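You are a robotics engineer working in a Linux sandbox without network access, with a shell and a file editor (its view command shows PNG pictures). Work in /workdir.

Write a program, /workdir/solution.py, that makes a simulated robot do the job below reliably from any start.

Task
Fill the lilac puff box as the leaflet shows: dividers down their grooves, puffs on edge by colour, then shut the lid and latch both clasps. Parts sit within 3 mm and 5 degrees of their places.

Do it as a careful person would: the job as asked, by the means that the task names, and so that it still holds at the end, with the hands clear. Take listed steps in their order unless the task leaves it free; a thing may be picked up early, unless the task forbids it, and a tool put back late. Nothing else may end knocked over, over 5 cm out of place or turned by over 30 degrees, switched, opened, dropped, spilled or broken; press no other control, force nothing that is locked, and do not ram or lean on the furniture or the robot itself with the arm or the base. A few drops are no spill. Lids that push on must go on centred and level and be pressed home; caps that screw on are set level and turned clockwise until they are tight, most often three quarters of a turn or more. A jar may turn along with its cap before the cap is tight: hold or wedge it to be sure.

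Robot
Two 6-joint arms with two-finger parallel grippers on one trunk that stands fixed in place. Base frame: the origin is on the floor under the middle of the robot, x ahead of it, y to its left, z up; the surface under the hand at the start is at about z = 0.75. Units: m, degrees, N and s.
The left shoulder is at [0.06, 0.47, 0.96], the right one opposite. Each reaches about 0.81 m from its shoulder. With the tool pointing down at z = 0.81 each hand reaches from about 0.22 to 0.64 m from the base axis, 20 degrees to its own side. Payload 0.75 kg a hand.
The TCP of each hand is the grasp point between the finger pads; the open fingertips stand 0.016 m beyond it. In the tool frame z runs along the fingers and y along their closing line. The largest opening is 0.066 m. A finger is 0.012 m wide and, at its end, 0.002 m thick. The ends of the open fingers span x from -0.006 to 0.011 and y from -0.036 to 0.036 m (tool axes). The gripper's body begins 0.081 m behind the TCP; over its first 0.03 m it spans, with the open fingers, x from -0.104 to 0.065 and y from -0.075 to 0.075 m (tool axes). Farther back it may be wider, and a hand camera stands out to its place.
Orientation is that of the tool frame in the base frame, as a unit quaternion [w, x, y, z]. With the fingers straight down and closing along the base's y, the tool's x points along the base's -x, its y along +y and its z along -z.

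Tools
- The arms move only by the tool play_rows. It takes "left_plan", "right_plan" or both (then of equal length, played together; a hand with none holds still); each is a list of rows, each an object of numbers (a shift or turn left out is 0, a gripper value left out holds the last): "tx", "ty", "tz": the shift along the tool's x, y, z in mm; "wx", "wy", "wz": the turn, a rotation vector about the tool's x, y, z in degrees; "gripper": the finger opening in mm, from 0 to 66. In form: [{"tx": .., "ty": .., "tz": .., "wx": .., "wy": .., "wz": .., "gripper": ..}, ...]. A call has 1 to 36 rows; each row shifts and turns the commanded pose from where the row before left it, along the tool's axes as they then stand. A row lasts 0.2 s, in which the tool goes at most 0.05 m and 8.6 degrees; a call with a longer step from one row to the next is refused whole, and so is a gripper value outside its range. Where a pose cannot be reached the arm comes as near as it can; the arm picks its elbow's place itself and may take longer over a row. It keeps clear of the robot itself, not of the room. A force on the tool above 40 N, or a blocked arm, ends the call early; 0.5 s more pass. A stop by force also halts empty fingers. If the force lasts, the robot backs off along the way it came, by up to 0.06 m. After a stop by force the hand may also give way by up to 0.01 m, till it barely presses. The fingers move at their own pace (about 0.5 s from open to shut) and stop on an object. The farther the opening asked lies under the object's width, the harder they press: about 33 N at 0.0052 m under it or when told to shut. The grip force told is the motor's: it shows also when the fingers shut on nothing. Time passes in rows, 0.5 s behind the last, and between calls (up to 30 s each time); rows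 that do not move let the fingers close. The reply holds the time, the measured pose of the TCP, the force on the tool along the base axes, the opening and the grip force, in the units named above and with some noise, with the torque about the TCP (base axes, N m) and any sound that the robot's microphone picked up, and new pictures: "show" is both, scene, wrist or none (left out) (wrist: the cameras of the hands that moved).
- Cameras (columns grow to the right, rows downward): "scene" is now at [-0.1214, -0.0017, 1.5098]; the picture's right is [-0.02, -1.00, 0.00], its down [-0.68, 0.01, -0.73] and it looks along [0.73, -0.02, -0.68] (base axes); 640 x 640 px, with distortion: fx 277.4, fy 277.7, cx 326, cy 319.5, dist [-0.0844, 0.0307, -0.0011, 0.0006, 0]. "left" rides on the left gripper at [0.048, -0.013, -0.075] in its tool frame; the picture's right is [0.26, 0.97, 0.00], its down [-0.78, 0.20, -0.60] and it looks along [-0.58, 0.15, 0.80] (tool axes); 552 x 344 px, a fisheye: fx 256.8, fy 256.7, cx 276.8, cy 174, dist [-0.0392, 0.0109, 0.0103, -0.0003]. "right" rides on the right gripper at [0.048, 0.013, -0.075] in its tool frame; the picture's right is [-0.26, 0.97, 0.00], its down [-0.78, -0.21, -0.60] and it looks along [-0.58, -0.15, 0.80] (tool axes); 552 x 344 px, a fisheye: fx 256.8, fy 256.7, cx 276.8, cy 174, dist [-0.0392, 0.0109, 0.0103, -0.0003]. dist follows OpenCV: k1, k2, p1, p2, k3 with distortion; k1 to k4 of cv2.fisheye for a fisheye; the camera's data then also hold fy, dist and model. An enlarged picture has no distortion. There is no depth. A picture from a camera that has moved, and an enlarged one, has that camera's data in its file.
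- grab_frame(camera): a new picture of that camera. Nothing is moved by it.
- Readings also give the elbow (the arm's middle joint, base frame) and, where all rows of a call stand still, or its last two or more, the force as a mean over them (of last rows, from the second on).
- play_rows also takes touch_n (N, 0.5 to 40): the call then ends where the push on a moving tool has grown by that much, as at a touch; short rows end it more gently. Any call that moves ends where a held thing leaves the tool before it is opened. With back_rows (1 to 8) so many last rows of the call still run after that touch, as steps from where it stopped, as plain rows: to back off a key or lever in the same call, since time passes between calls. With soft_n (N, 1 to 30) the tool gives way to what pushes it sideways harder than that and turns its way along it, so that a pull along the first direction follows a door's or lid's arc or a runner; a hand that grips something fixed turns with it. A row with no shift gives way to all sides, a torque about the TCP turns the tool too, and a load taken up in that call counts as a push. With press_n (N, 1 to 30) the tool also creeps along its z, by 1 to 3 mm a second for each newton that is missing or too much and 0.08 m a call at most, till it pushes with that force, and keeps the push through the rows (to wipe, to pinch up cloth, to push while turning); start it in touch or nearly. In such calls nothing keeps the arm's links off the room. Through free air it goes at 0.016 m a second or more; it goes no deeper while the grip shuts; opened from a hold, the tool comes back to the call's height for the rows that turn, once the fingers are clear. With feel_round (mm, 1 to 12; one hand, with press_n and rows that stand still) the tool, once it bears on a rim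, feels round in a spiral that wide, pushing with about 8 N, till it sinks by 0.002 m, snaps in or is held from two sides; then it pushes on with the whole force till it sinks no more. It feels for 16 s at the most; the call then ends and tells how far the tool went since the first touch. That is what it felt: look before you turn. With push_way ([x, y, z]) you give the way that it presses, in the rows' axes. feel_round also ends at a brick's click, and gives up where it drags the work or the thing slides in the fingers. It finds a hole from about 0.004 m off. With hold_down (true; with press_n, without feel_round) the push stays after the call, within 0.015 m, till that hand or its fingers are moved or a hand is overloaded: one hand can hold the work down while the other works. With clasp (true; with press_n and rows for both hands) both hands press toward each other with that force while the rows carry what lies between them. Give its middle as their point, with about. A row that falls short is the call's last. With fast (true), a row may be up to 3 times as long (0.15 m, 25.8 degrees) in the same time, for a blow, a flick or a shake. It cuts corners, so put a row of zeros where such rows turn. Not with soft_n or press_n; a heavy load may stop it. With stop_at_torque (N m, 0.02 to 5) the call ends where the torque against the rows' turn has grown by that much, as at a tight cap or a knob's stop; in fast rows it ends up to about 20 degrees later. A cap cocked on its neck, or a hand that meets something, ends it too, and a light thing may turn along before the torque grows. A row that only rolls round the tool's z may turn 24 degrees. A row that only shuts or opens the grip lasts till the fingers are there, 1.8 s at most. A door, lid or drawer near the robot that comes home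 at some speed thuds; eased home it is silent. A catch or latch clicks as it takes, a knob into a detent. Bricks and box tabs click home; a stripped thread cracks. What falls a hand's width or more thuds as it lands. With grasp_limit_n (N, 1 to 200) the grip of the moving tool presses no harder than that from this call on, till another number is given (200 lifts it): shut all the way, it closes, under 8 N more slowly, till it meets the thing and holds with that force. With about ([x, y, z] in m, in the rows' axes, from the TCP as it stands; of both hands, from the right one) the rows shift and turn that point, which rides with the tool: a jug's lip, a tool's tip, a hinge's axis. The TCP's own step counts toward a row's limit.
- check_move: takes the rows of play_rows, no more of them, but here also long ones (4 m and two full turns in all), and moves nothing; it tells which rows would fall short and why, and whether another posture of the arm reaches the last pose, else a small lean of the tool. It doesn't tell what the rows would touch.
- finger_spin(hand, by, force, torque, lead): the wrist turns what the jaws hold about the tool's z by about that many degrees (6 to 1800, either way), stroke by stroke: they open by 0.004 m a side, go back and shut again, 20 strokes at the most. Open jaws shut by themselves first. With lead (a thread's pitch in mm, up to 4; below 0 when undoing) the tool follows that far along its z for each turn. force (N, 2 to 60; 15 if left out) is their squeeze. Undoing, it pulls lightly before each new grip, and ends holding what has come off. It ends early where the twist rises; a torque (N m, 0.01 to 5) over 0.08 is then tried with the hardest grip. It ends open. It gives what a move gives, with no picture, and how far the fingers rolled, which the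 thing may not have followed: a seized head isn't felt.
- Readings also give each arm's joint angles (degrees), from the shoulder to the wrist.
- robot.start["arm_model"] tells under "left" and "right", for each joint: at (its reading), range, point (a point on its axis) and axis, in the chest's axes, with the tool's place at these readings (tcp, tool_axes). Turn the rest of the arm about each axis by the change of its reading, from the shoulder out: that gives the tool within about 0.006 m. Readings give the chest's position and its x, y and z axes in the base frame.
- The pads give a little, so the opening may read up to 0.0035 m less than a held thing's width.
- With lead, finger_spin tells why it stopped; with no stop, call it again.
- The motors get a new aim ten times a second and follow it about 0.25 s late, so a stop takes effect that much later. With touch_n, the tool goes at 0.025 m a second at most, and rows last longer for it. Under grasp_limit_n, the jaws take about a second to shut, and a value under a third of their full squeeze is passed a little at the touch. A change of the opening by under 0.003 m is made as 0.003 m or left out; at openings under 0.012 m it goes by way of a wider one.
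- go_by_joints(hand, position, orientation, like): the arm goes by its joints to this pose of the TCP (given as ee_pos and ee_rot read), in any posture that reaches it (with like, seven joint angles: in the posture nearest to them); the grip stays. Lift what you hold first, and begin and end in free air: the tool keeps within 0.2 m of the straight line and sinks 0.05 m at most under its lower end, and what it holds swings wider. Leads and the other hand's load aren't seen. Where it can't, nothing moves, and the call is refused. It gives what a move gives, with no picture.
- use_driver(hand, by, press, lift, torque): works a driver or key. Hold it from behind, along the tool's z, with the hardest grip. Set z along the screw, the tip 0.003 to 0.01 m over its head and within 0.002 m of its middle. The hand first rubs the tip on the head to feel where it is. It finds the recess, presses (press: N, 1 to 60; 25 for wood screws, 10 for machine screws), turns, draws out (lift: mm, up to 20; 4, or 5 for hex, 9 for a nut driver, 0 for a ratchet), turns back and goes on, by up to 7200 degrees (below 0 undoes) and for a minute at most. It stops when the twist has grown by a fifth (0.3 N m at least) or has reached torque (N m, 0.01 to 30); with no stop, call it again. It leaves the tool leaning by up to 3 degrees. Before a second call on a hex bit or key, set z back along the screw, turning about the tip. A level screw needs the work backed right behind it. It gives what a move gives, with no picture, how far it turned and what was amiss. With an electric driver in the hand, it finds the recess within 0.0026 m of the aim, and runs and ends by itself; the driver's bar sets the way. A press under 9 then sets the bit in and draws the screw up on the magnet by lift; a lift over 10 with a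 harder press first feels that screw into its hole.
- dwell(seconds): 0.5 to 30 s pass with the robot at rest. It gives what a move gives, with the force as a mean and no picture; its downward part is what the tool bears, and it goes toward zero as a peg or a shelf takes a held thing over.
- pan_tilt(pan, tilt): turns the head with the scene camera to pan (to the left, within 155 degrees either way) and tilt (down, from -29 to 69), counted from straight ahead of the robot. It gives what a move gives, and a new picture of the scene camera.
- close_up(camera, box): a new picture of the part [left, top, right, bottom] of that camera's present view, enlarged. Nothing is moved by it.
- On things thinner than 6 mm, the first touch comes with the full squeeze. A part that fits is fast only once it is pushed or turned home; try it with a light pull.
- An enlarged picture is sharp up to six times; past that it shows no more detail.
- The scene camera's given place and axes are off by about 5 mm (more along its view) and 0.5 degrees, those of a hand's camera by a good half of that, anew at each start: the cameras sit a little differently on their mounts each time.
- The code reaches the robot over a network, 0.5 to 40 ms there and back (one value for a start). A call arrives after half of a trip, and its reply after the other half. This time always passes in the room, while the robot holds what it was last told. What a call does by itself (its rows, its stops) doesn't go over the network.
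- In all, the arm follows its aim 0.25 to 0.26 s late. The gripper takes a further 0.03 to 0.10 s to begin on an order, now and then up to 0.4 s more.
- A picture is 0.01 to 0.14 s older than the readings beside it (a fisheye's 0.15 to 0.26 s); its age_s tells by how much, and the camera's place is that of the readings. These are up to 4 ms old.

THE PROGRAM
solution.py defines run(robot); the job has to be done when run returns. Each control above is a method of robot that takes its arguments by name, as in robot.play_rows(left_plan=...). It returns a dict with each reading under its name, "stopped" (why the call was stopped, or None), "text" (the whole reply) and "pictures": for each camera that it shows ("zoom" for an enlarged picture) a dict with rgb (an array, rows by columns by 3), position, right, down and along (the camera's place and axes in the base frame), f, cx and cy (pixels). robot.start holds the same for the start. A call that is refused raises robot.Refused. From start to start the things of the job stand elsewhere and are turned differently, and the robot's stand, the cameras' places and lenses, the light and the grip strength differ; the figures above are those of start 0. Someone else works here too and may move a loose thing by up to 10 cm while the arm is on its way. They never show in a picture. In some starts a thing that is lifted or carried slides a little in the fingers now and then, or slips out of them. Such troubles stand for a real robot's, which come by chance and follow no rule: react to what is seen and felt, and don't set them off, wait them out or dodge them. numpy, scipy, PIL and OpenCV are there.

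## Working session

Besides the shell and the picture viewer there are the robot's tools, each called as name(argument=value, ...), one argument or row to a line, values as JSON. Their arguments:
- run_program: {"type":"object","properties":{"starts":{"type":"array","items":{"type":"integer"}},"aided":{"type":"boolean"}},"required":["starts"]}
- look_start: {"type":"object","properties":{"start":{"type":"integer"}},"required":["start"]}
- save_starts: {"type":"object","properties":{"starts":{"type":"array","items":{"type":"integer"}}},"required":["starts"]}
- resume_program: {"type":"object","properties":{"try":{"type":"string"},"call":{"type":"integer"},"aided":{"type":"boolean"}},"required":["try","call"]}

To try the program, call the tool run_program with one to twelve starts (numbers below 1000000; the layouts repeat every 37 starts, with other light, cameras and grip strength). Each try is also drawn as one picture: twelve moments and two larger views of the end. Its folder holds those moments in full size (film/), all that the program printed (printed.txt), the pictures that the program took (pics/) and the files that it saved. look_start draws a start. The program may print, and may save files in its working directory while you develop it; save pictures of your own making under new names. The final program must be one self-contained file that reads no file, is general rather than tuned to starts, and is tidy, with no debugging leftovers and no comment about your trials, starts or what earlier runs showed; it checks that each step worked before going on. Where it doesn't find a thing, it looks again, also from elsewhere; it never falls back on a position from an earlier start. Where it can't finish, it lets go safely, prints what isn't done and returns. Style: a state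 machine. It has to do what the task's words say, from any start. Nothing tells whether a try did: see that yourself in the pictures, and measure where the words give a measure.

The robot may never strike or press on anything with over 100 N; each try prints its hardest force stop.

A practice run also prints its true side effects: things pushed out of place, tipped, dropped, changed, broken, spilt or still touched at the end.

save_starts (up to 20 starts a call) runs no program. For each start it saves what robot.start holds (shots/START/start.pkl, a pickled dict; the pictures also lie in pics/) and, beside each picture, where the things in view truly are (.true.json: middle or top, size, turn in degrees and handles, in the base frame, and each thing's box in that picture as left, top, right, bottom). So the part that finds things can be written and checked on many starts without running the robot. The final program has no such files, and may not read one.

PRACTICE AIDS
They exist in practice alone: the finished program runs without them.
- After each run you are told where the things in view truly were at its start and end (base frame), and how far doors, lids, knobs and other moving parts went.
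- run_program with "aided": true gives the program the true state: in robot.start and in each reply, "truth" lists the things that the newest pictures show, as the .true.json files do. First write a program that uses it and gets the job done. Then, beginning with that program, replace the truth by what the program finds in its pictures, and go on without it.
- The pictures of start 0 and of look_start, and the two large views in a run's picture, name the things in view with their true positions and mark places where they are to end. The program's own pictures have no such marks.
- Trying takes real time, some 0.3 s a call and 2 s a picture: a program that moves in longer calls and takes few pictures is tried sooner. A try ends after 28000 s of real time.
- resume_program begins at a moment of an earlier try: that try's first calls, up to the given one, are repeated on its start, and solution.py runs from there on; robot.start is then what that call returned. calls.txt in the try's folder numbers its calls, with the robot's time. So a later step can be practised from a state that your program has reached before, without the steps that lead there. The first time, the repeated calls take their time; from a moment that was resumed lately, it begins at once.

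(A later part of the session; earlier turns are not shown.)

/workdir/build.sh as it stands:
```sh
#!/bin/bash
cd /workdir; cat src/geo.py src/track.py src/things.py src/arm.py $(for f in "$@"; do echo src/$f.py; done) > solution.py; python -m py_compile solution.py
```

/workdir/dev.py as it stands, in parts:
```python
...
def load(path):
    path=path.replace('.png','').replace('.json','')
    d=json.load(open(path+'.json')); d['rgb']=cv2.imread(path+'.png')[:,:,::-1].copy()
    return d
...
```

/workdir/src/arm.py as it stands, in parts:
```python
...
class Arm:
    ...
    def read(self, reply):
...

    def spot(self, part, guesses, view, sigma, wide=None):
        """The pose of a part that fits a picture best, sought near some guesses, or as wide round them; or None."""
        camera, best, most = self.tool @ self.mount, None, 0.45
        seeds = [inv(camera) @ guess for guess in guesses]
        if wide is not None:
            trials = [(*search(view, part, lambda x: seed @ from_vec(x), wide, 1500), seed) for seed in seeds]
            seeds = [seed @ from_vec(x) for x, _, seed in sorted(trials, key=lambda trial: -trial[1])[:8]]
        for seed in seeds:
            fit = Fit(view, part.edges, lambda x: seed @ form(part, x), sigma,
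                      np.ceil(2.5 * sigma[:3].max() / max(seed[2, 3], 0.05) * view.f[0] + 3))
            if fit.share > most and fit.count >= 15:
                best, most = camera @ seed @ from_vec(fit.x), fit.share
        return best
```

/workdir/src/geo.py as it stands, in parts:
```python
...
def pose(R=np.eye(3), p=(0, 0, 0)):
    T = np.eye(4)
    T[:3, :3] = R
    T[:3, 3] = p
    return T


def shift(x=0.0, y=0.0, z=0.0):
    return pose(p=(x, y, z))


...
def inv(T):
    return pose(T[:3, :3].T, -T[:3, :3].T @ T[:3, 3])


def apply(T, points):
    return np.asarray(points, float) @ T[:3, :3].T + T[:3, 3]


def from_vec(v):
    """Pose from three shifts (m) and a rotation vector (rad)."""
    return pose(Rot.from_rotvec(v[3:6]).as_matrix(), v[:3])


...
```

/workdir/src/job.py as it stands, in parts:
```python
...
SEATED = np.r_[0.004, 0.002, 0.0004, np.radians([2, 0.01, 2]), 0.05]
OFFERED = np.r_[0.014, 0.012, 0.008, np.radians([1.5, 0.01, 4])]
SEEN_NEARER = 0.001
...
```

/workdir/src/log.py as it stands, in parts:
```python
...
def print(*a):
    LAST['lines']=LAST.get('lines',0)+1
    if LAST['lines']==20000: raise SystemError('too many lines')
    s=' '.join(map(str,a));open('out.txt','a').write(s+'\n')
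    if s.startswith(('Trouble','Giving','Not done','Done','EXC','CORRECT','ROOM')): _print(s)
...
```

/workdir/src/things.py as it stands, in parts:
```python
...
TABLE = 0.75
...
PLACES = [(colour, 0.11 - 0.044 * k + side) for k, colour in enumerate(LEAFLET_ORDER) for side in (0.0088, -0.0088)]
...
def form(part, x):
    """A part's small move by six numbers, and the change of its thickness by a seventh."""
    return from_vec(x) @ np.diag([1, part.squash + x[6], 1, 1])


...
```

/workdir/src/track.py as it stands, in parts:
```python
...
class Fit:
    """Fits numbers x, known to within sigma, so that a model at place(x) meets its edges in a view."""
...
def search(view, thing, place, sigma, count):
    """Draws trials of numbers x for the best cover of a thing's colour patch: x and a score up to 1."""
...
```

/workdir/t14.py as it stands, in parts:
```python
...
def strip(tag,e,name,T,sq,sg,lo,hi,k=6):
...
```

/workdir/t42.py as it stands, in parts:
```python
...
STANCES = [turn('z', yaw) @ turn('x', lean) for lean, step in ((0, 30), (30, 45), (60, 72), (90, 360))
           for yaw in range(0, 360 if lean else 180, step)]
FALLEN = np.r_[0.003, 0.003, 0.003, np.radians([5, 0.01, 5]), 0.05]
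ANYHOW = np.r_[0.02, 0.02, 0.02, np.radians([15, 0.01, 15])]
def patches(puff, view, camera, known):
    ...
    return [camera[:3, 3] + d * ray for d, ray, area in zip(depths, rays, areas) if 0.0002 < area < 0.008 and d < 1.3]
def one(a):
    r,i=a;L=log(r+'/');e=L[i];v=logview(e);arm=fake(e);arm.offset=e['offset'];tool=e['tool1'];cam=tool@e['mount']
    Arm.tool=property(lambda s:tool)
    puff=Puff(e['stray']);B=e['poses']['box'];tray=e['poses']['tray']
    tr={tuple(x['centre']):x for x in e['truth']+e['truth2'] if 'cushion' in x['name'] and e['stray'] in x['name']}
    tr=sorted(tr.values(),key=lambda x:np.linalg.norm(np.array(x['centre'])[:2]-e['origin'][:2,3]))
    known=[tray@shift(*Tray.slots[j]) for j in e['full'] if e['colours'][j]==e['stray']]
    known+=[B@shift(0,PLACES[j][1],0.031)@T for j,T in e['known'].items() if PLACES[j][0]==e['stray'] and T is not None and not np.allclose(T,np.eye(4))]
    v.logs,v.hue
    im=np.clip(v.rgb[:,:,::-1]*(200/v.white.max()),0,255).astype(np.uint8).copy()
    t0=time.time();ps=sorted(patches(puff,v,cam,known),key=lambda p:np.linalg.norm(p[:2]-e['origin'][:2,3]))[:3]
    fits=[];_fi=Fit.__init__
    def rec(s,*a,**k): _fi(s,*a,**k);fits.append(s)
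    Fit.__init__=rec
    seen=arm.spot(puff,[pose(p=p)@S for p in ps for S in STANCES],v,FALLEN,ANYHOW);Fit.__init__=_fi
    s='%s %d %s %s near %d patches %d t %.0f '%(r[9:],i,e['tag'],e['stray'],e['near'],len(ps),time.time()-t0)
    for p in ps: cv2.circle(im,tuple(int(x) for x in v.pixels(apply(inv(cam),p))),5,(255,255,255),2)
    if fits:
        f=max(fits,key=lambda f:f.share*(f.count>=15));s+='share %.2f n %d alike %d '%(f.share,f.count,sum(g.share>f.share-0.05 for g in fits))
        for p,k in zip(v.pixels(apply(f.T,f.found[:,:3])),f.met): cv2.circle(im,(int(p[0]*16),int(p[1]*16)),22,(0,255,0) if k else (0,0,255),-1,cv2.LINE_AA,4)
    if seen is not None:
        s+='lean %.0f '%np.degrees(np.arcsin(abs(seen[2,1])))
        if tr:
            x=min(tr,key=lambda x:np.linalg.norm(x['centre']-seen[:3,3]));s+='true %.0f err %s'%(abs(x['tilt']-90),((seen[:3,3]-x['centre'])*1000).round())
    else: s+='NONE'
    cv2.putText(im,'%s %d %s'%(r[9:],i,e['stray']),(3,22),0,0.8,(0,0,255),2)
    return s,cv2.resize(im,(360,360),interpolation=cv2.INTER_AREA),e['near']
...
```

```bash
cd /workdir && for r in 024_start2 027_start10 030_start0 030_start13 035_start10 035_start2; do echo == $r; grep -B16 -m1 "left the fingers" runs/$r/out.txt | cut -c1-190 | tail -14; done; ls runs/035_start2 | grep -v jpg; sed -n 325,340p runs/035_start2/calls.txt | cut -c1-260
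```

```text
== 024_start2
  89 l box ok  s 0.79 n 68 moved [ 0. -0.  0.] [-0. -0. -0.] tip [-0.2 31.8 89.8] [-2.3  0.2 -0.2]
  89    spot pink puff s 0.81 n 62 [0.4 0.7 0.4] [-1.1  0.  -0.2]
RESULT left 4 pink puff [0.1 0.9 6.8] [-0.9  0.4 -0.2] [-0.   0.5  5.3] [-1.1  0.2 -0.2] [0.4 0.7 0.4] [-1.1  0.  -0.2]
STATE fetch_puff call 348 t 517 goal 4
  90 r tray ok  s 0.86 n 96 moved [-0.  0. -0.] [-0. -0. -0.] tip [ -3.6 -78.1 126.6] [ 0.7 -6.6  0.1]
  91 r tray ok  s 0.89 n 65 moved [-0.  0.  0.] [ 0. -0.  0.] tip [ -0.6 -76.6  78.3] [ 0.4 -4.6 -0.4]
  91    spot pink puff s 0.89 n 68 [-5.7  0.4  0.8] [ 0.8 -0.  -0.9]
STATE hand_over call 358 t 531 goal 5
  92    held ok s 0.84 n 64 by [-1.   0.   1.5] [-0.1  0.   0.1] at [ -60.7 -371.   108.5] [-0.6 -5.5 -4.1]
  93    spot pink puff s 0.72 n 55 [-2.  12.5  4.1] [-1.  -0.   2.6]
  94    spot pink puff s 0.79 n 59 [ 0.7  0.3 -0.1] [-0.9 -0.   0.3]
STATE seat_puff call 371 t 556 goal 5
  stopped stopped in row 9 (left hand): the held thing left the tool; the commanded pose is now the measured one
Trouble: the pink puff has left the fingers
== 027_start10
  127 l box ok  s 0.70 n 104 moved [-0. -0. -0.] [-0. -0.  0.] tip [-1.8 29.8 92.1] [ -0.2 -20.2   0.2]
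  127    spot pink puff s 0.79 n 61 [ 0.2 -0.9 -0.3] [ 0.5  0.  -0.1]
RESULT left 4 [ 0.6 -0.3  7.5] [-0.3 -0.2 -0.3] (4, '[ 0.2 -0.9 -0.3] [ 0.5  0.  -0.1]')
STATE fetch_puff call 483 t 728 goal 4
  128 r tray ok  s 0.82 n 91 moved [-0.  0. -0.] [ 0. -0.  0.] tip [ -5.7 -82.7 121. ] [-0.2 -6.7 -0.4]
  129 r tray ok  s 0.95 n 79 moved [-0.  0. -0.] [-0. -0. -0.] tip [ -2.  -77.7  79.3] [ 0.3 -7.2 -0.3]
  129    spot pink puff s 0.92 n 71 [-2.1  0.8  0.8] [ 1.   0.  -0.4]
STATE hand_over call 492 t 741 goal 5
  130    held ok s 0.80 n 61 by [0.1 1.7 1. ] [-0.4 -0.   0. ] at [   2.7 -443.6  108. ] [ 1.2 -7.2 22.5]
  131    spot pink puff s 0.75 n 58 [12.3  6.  12.4] [-0.6 -0.   1.7]
  132    spot pink puff s 0.71 n 54 [0.3 0.2 0.3] [-0.1 -0.  -0.1]
STATE seat_puff call 505 t 767 goal 5
  stopped stopped in row 13 (left hand): the held thing left the tool; the commanded pose is now the measured one
Trouble: the pink puff has left the fingers
== 030_start0
  38 r tray ok  s 0.79 n 117 moved [ 2.8 -2.  -0. ] tip [ -4.   78.9 124.7] [-0.3 -8.1  0.1]
  39 r tray ok  s 0.84 n 82 moved [-1.5  0.1 -0.1] tip [-2.4 78.  77. ] [ 0.1 -7.  -0.1]
  39    spot brown puff s 0.87 n 67 [-1.1  0.3 -0.2] [0.5 0.  0.1]
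STATE hand_over call 136 t 199 goal 1
  40    held ok s 0.87 n 66 by [ 0.9 -0.2 -0.6] [-0.5 -0.  -0.4] at [  14.4 -243.   106.3] [ 1.  -7.  23.3]
  41    spot brown puff s 0.82 n 63 [-2.9  7.7  0.9] [ 2.4 -0.   1.1]
  42    spot brown puff s 0.79 n 60 [ 0.  -1.   0.1] [-0.2 -0.  -0. ]
  43    held ok s 0.75 n 56 by [-0.1  0.2 -0.6] [ 0.6  0.  -0.2] at [-91.9   4.9 232. ] [-7.7 28.7 40.1]
STATE seat_puff call 150 t 223 goal 1
  44 l box ok  s 0.72 n 86 moved [-0.2 -1.4  0.3] tip [  0.3  99.7 124.7] [-1.  -4.  -0.1]
  44    held ok s 0.76 n 57 by [ 0.4  0.  -0.5] [-0.1 -0.   0.1] at [  0.6  99.5 103.9] [-0.5  0.1 -0.2]
    ribbon -13.037636669424288
  stopped stopped in row 7 (left hand): the held thing left the tool; the commanded pose is now the measured one
Trouble: the brown puff has left the fingers
== 030_start13
  89 r box ok  s 0.63 n 33 moved [ 0.3  2.4 -0.3] tip [-1.7 29.5 58.3] [  1.5 -18.3   0.1]
  89    held ok s 0.84 n 64 by [-0.1 -0.   0.2] [-0.2  0.   0. ] at [-1.4 29.7 40.5] [ 0.3 -0.3  0.2]
AT right 4 [-0.6 -1.1  9.5] [ 0.3 -0.3  0.2]
  90 r box ok  s 0.56 n 66 moved [-0.3 -2.6  0.2] tip [-0.7 29.5 90.2] [  0.8 -18.4  -0. ]
  90    spot pink puff s 0.93 n 71 [ 0.3 -1.6  0.2] [-0.9  0.   0. ]
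SEEN right 4 [ 0.3 -1.6  0.2] [-0.9  0.   0. ]
STATE fetch_puff call 333 t 492 goal 4
  91 r tray ok  s 0.95 n 89 moved [-2.9  3.6 -0.3] tip [  2.9 -79.6 123.9] [ 0.7 -7.  -0.5]
  92 r tray ok  s 0.95 n 63 moved [ 1.2  0.1 -0.3] tip [  1.1 -78.9  78.6] [ 0.2 -7.5 -0.2]
  92    spot pink puff s 0.83 n 63 [-0.5  0.5  0.2] [ 1.4  0.  -0.3]
STATE seat_puff call 341 t 504 goal 5
  heard thud
  stopped stopped in row 8 (right hand): the held thing left the tool; the commanded pose is now the measured one
Trouble: the pink puff has left the fingers
== 035_start10
STATE fetch_puff call 193 t 298 goal 0
  45 r tray ok {'wide': True} s 0.87 n 209 moved [-6.9  4.5 -0.3] tip [  2.6  -4.3 220.6] [ 0.2 -8.8  0.2]
  46 r tray ok  s 0.79 n 122 moved [ 5.5 -1.5 -0. ] tip [ -5.   81.  123.9] [ 0.1 -8.2  0.5]
  47 r tray ok  s 0.80 n 82 moved [-4.1 -0.2 -0. ] tip [-0.8 79.6 78.2] [ 0.  -6.5 -0.5]
  47    spot brown puff s 0.86 n 66 [-0.9  0.2 -0.2] [ 0.3 -0.  -0. ]
STATE hand_over call 204 t 313 goal 1
  48    held ok s 0.83 n 63 by [1.3 0.1 0.3] [-0.  -0.  -0.1] at [ -34.4 -291.5  105.5] [ 1.3 -7.1 21.5]
  49    spot brown puff s 0.78 n 60 [1.2 5.8 3.3] [ 0.7 -0.1  2.1]
  50    spot brown puff s 0.74 n 56 [-0.9 -0.6  1. ] [-0.5 -0.  -0.3]
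  51    held ok s 0.63 n 48 by [-0.1 -0.  -1.3] [ 0.4 -0.   0.6] at [-177.    24.   232.2] [-10.7  27.8  47.3]
STATE seat_puff call 218 t 338 goal 1
  heard thud
  stopped stopped in row 10 (left hand): the held thing left the tool; the commanded pose is now the measured one
Trouble: the brown puff has left the fingers
== 035_start2
SEEN left 3 [0.6 0.2 0.4] [-1.8  0.  -0.1]
STATE fetch_puff call 313 t 453 goal 2
  82 r tray ok  s 0.79 n 99 moved [ 1.4 -0.5  0.2] tip [-82.5  77.2 121.3] [ 0.1 -7.8  0.4]
  83 r tray ok  s 0.85 n 86 moved [ 2.2  0.8 -0. ] tip [-81.9  78.8  79.2] [ 0.3 -7.6  0.2]
  83    spot pink puff s 0.83 n 64 [0.8 0.1 0.4] [ 0.4  0.  -0.1]
STATE hand_over call 322 t 468 goal 5
  84    held ok s 0.80 n 61 by [0.5 0.2 0.3] [ 0.1 -0.  -0.4] at [-113.3 -205.1  106.1] [-0.7 -7.2 -4.9]
  85    spot pink puff s 0.78 n 60 [-10.8   0.3  -2.1] [-1.6 -0.1  1.9]
  86    spot pink puff s 0.80 n 61 [ 1.1  0.4 -0.6] [-0.2  0.   0.1]
  87    held ok s 0.72 n 54 by [ 0.3  0.1 -0.1] [ 0.3 -0.   0. ] at [-109.9  -16.6  228.6] [-11.1  27.4  41.2]
STATE seat_puff call 336 t 492 goal 5
  heard thud
  stopped stopped in row 9 (left hand): the held thing left the tool; the commanded pose is now the measured one
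Trouble: the pink puff has left the fingers
calls.txt
film
film.png
log.pkl
out.txt
pics
press.txt
printed.txt
solution.py
states.txt
325 471.6 s play_rows
326 473.8 s play_rows
327 477.4 s play_rows
328 480.3 s play_rows
329 480.3 s close_up
330 482.4 s play_rows
331 482.4 s close_up
332 484.0 s play_rows
333 485.1 s play_rows
334 486.2 s play_rows
335 492.1 s play_rows
336 492.1 s close_up
337 494.9 s play_rows
338 495.9 s dwell
339 497.2 s play_rows
340 497.2 s close_up
```

```bash
cd /workdir && diff -rq src old/src_035; diff src/arm.py old/src_035/arm.py; diff src/job.py old/src_035/job.py; ls runs | tail -8; cat sim.py | head -80
```

```text
Files src/arm.py and old/src_035/arm.py differ
Files src/geo.py and old/src_035/geo.py differ
Files src/job.py and old/src_035/job.py differ
Only in src: p7.py
Files src/things.py and old/src_035/things.py differ
285,292c285,291
<         camera, best, most = self.tool @ self.mount, None, 0.45
<         seeds = [inv(camera) @ guess for guess in guesses]
<         if wide is not None:
<             trials = [(*search(view, part, lambda x: seed @ from_vec(x), wide, 1500), seed) for seed in seeds]
<             seeds = [seed @ from_vec(x) for x, _, seed in sorted(trials, key=lambda trial: -trial[1])[:8]]
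<         for seed in seeds:
<             fit = Fit(view, part.edges, lambda x: seed @ form(part, x), sigma,
<                       np.ceil(2.5 * sigma[:3].max() / max(seed[2, 3], 0.05) * view.f[0] + 3))
---
>         best, most = None, 0.45
>         for guess in guesses:
>             seen = inv(self.tool @ self.mount) @ guess
>             if wide is not None:
>                 seen = seen @ from_vec(search(view, part, lambda x: seen @ from_vec(x), wide, 2000)[0])
>             fit = Fit(view, part.edges, lambda x: seen @ form(part, x), sigma,
>                       np.ceil(2.5 * sigma[:3].max() / max(seen[2, 3], 0.05) * view.f[0] + 3))
294c293
<                 best, most = camera @ seed @ from_vec(fit.x), fit.share
---
>                 best, most = self.tool @ self.mount @ seen @ from_vec(fit.x), fit.share
13,15c13,14
< SEEN_NEARER = 0.001
< SIGHT_SLOPE = 0.75
< PUFF_TOLERANCE = 0.0017
---
> SEEN_NEARER = 0.0008
> PUFF_TOLERANCE = 0.002
346c345
<         return self.box.pose @ shift(-SEEN_NEARER, 0.995 * PLACES[k][1] - 0.0002, SEAT_HEIGHT)
---
>         return self.box.pose @ shift(-SEEN_NEARER, PLACES[k][1], SEAT_HEIGHT)
497,498c496
<                 off = inv(self.place(j)) @ seen
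<                 puffs[j] = shift(SIGHT_SLOPE * off[2, 3], 0, -off[2, 3]) @ off
---
>                 puffs[j] = inv(self.place(j)) @ seen
035_start8
035_start9
036_start12
036_start17
036_start20
036_start26
036_start3
036_start9
"""offline kinematic harness: python sim.py [noise_mm] [layouts...]"""
import sys,json,numpy as np
for f in('geo','track','things','arm','job'):exec(open(f'/workdir/src/{f}.py').read())
np.set_printoptions(precision=1,suppress=True)
def fmt(T): v=to_vec(T);return '%s %s'%((v[:3]*1000).round(1),np.degrees(v[3:]).round(1))
def truth(i):
    t=json.load(open(f'/workdir/shots/{i}/pics/000_scene.true.json'))['things']
    b=[x for x in t if 'box' in x['name']][0];dv=[x for x in t if x['name']=='divider'];pf=[x for x in t if 'cushion' in x['name']]
    return (flat_pose(*b['centre'][:2],0.75,b['yaw']+90)@shift(0.0021),flat_pose(*np.mean([x['centre'] for x in dv],0)[:2],0.75,dv[0]['yaw']+90),flat_pose(*np.mean([x['centre'] for x in pf],0)[:2],0.75,pf[0]['yaw']))
S={};OUT=[]
def log(*a):
    if a[0] in('LID','LATCH','ROOM'): OUT.append(' '.join('%.0f'%x if isinstance(x,float) else str(x) for x in a))
def parts(name,T):
    q,hand=inverse(name,T),apply(T,HAND_OUTLINE)
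    j=np.maximum(EASY_LOW-q,q-EASY_HIGH)
    return {'reach':(wrist_reach(name,T)-0.588)*1000,'trunk':1000*np.minimum(0.16-hand[:,0],0.93-hand[:,2]).max(),'base':1000*np.minimum(0.1-np.linalg.norm(hand[:,:2]-shoulder(name)[:2],axis=1),1.0-hand[:,2]).max(),'q%d'%j.argmax():np.degrees(j.max()),'low':1000*(0.76-hand[:,2].min())}
class A(Arm):
    def __init__(s,robot,name):
        s.name=name;s.base=np.eye(4);s.mount=nominal_mount(name);s.offset=np.zeros(6);s.offsets={};s.part=s.held=None;s.width=0.066;s.clicks=0;s.force=0;s.reply={name+'_gripper_force':0}
        s.q=s.command=inverse(name,shift(0.35,0.3*SIDE[name],1.03)@DOWN)
    def play(s,path,step,spin):
        for a,b in zip(path,path[1:]):
            n=int(abs(b-a).max()/0.06)+1
            for t in np.arange(1,n+1)/n:
                T=forward(s.name,a+(b-a)*t)
                for k,v in parts(s.name,T).items():
                    if v>(8 if k=='reach' else 3): key=(S['state'],s.name[0],k);S['bad'][key]=max(S['bad'].get(key,0),v)
                z=(T@TIP)[2,3]-TABLE;z0=min((forward(s.name,q)@TIP)[2,3] for q in(a,b))-TABLE
                if z<z0-0.008 and z<0.115: key=(S['state'],s.name[0],'dip');S['bad'][key]=max(S['bad'].get(key,0),1000*(z0-z))
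        s.q=path[-1]
    def send(s,rows,**k): s.clicks=1
    def ease(s,*r,**k): pass
    def wait(s,t): pass
    def lose_track(s): pass
    def grip(s,w,**k): s.width=w
    def take(s,part,place):
        s.grip=lambda *a,**k:None;s.width=part.thinnest+0.001;r=Arm.take(s,part,place);del s.grip;return r
    def release(s,w):
        t=-np.degrees(np.arctan2(*(inv(S['job'].box.pose)@s.tool@DOWN)[[0,2],2]));OUT.append('%s%d%s%.0f'%(s.part.name[0].upper() if s.part.name=='divider' else 'p',S['job'].goal,s.name[0],t)) if S['state']!='hand_over' else 0;s.part=None
    def picture(s,*a): return None
    def locate(s,th,v,wide=False): s.offsets[th.name]=s.offset;return True
    def inspect(s,v): return True
    def spot(s,p,g,*a): return g[0]
    def calibrate(s,v): return True
Arm0=Arm
Box.divider_offset=lambda *a:0.001;Box.clasp_front=lambda *a:0.062;Puff.ribbon=lambda *a:None
def sc(t,*a): t.colours=[PLACES[k][0] for k in S['rng'].permutation(12)]
Tray.sort_colours=sc
def one(i,noise,seed=0):
    S.update(bad={},rng=np.random.default_rng(i+100*seed));OUT.clear()
    class R: Refused=KeyError
    job=Job.__new__(Job);job.robot=R;job.arms=job.left,job.right=A(0,'left'),A(0,'right');job.box,job.rack,job.tray=Box(),Rack(),Tray();job.arm=job.left;job.goal=None;job.strays=[];job.attempts=Counter();S['job']=job
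    for t,T in zip((job.box,job.rack,job.tray),truth(i)): t.pose=t.home=T@planar(S['rng'].normal(size=3)*[noise,noise,noise*2])
    S['state']='survey'
    for a in job.arms: job.park(a,far=True)
    st=job.choose
    while st:
        S['state']=st.__name__
        try: st=st()
        except Trouble as e: OUT.append('TROUBLE %s %s'%(S['state'],e));break
    _p(i,*OUT);
    if S['bad']: _p('      !!',' '.join('%s/%s/%s %.0f'%(*k,v) for k,v in S['bad'].items()))
_p=print
def print(*a):
    if not str(a[0]).startswith('Done'): _p(*a)
if __name__=='__main__':
    for i in map(int,sys.argv[2:] or range(37)): one(i,float(sys.argv[1])/1000)
```

```bash
cd /workdir && python - <<'EOF'
s=open('src/arm.py').read()
old=s[s.index("    def spot(self"):]
new='''    def spot(self, part, guesses, view, sigma, wide=None):
        """The pose of a part that fits a picture best, sought near some guesses, or as wide round them; or None."""
        seen = inv(self.tool @ self.mount)
        if wide is not None:
            guesses = roam(view, seen, part, guesses, wide)
        best, most = None, 0.45
        for guess in guesses:
            fit = Fit(view, part.edges, lambda x: seen @ guess @ form(part, x), sigma,
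                      np.ceil(2.5 * sigma[:3].max() / max((seen @ guess)[2, 3], 0.05) * view.f[0] + 3))
            if fit.share > most and fit.count >= 15:
                best, most = guess @ from_vec(fit.x), fit.share
        return best
'''
s=s.replace(old,new)
open('src/arm.py','w').write(s)
s=open('src/track.py').read()
s+='''

def roam(view, seen, thing, guesses, sigma):
    """Shifts and turns guessed poses onto a thing's colour patch, and keeps the best few at each height."""
    def moved(guess, x):
        return pose(p=x[:3]) @ guess @ from_vec(np.r_[0, 0, 0, x[3:]])

    levels = {}
    for guess in guesses:
        x, score = search(view, thing, lambda x: seen @ moved(guess, x), sigma, 1000)
        levels.setdefault(round(guess[2, 3] / 0.02), []).append((score, moved(guess, x)))
    return [T for trials in levels.values() for _, T in sorted(trials, key=lambda trial: -trial[0])[:6]]
'''
open('src/track.py','w').write(s)
s=open('src/job.py').read()
s=s.replace("OFFERED = np.r_[0.014, 0.012, 0.008,","OFFERED = np.r_[0.013, 0.013, 0.009,")
open('src/job.py','w').write(s)
s=open('t42.py').read()
s=s.replace("ANYHOW = np.r_[0.02, 0.02, 0.02,","ANYHOW = np.r_[0.015, 0.015, 0.005,")
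s=s.replace("seen=arm.spot(puff,[pose(p=p)@S for p in ps for S in STANCES],v,FALLEN,ANYHOW)","seen=arm.spot(puff,[along(cam[:3,3],p,S,f) for p in ps for S in STANCES for f in (0.003,0.02,0.05)],v,FALLEN,ANYHOW)")
s=s.replace("def one(a):","""def along(eye,p,S,floor):
    z=TABLE+floor+0.008+0.019*np.sqrt(max(1-S[2,1]**2,0))
    return pose(p=eye+(p-eye)*(z-eye[2])/(p[2]-eye[2]))@S
def one(a):""")
s=s.replace("    v.logs,v.hue\n","""    for x in tr[::-1]:
        p=apply(inv(e['poses']['box']),x['centre']);j=min(range(12),key=lambda j:abs(PLACES[j][1]-p[1]))
        if len(tr)==2 and e['tag']=='own' and j%2==0 and j in e['known'] and PLACES[j][0]==e['stray'] and abs(p[0])<0.012 and abs(p[2]-0.031)<0.003 and abs(x['tilt']-90)<2:
            K=arm.spot(puff,[e['pose']@shift(d,PLACES[j][1],0.031) for d in (0,-0.011,0.011)],v,SEATED) if e['thing']=='box' else None
            if K is not None: known.append(K);tr.remove(x)
            break
    v.logs,v.hue;v.likenesses={}
""")
s=s.replace("if seen is not None:\n        s+=","s+='known %d '%len(known)\n    if seen is not None:\n        s+=")
open('t42.py','w').write(s)
EOF
time OMP_NUM_THREADS=1 python t42.py > v/t42.txt; python3 - <<'EOF'
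import re
for l in open('/workdir/v/t42.txt'):
    m=re.search(r'lean (\d+) true (\d+) err \[(.*)\]',l)
    if 'NONE' in l or (m and (abs(int(m[1])-int(m[2]))>6 or max(abs(float(x)) for x in m[3].split())>10)) or float((re.search(r'share (\S+)',l) or [0,1])[1])<0.65: print(l.strip())
EOF
```

```text
12 35 table brown near 0 patches 1 t 1 share 0.91 n 41 alike 6 known 1 lean 1 true 0 err [-4.  9. 46.]
12 36 table brown near 1 patches 1 t 1 share 0.79 n 62 alike 3 known 1 lean 1 true 0 err [ 20.  -1. -39.]
12 55 tray yellow near 0 patches 1 t 1 share 0.80 n 28 alike 1 known 1 lean 18 true 90 err [-6. 11. -0.]
12 56 tray yellow near 1 patches 0 t 0 known 1 NONE
12 59 top yellow near 0 patches 2 t 2 share 0.80 n 63 alike 11 known 0 lean 1 true 0 err [  4.   9. -16.]
12 64 table green near 1 patches 1 t 1 share 0.51 n 39 alike 2 known 1 lean 3 true 0 err [ 17.  -2. -11.]
12 68 own green near 0 patches 1 t 1 share 0.88 n 69 alike 15 known 0 lean 5 true 0 err [  4.  10. -15.]
17 36 table brown near 1 patches 2 t 2 share 1.00 n 55 alike 14 known 1 lean 44 true 90 err [ 1. -4.  0.]
17 39 lid brown near 0 patches 1 t 1 share 0.85 n 66 alike 11 known 0 lean 2 true 0 err [  8.   8. -20.]
17 40 lid brown near 1 patches 0 t 0 known 0 NONE
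17 55 lid pink near 0 patches 2 t 2 share 0.89 n 50 alike 7 known 0 lean 21 true 90 err [-3. -7.  1.]
17 56 lid pink near 1 patches 1 t 1 share 0.48 n 38 alike 7 known 0 lean 1 true 90 err [ 72.   3. -66.]
17 64 own yellow near 0 patches 2 t 2 share 0.79 n 62 alike 4 known 0 lean 3 true 0 err [ 13.   7. -33.]
17 65 own yellow near 1 patches 3 t 3 share 0.68 n 53 alike 1 known 0 lean 3 true 0 err [ 23.   4. -36.]
20 40 lid brown near 1 patches 1 t 1 share 0.61 n 47 alike 9 known 0 lean 8 true 0 err [ 3. -1. -3.]
20 56 lid pink near 1 patches 1 t 1 share 0.58 n 45 alike 10 known 0 lean 9 true 0 err [12.  3. -9.]
20 85 own green near 0 patches 2 t 2 share 0.88 n 58 alike 19 known 0 lean 41 true 56 err [ 6. -3. -3.]
26 54 own brown near 0 patches 1 t 1 share 0.78 n 53 alike 7 known 1 lean 3 true 0 err [  2.   7. -23.]
26 55 own brown near 1 patches 1 t 1 share 0.83 n 60 alike 4 known 1 lean 0 true 0 err [  4.   2. -15.]
26 76 own pink near 0 patches 1 t 1 share 0.91 n 58 alike 7 known 1 lean 0 true 0 err [  2.   3. -22.]
26 77 own pink near 1 patches 1 t 1 share 0.84 n 54 alike 6 known 1 lean 0 true 0 err [  8.   4. -19.]
26 94 own green near 1 patches 1 t 1 share 0.82 n 64 alike 13 known 1 lean 1 true 0 err [  8.   4. -16.]
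3 61 table pink near 0 patches 0 t 0 known 1 NONE
3 62 table pink near 1 patches 0 t 0 known 1 NONE
9 62 own brown near 0 patches 2 t 2 share 0.93 n 43 alike 5 known 0 lean 2 true 0 err [ 0. 10. 37.]
9 63 own brown near 1 patches 2 t 2 share 0.77 n 59 alike 5 known 0 lean 1 true 0 err [  7.   9. -12.]
9 86 own pink near 0 patches 1 t 1 share 0.91 n 63 alike 3 known 1 lean 0 true 0 err [ 14.   8. -28.]
9 87 own pink near 1 patches 1 t 1 share 0.88 n 59 alike 3 known 1 lean 1 true 0 err [ 14.   5. -19.]
real	1m24.714s
user	2m43.792s
sys	0m2.251s
```

```bash
cd /workdir && python - <<'EOF'
import pickle,cv2,numpy as np
R=pickle.load(open('v/t42.pkl','rb'))
want=['12 36','12 59','12 68','17 36','17 39','17 64','17 65','26 55','26 77','26 94','9 63','9 87']
ims=[cv2.resize(im,(450,450),interpolation=cv2.INTER_CUBIC) for s,im,_ in R if ' '.join(s.split()[:2]) in want]
cv2.imwrite('v/m.png',np.vstack([np.hstack(ims[k:k+4]) for k in range(0,12,4)]))
EOF
```

```text
(no output)
```

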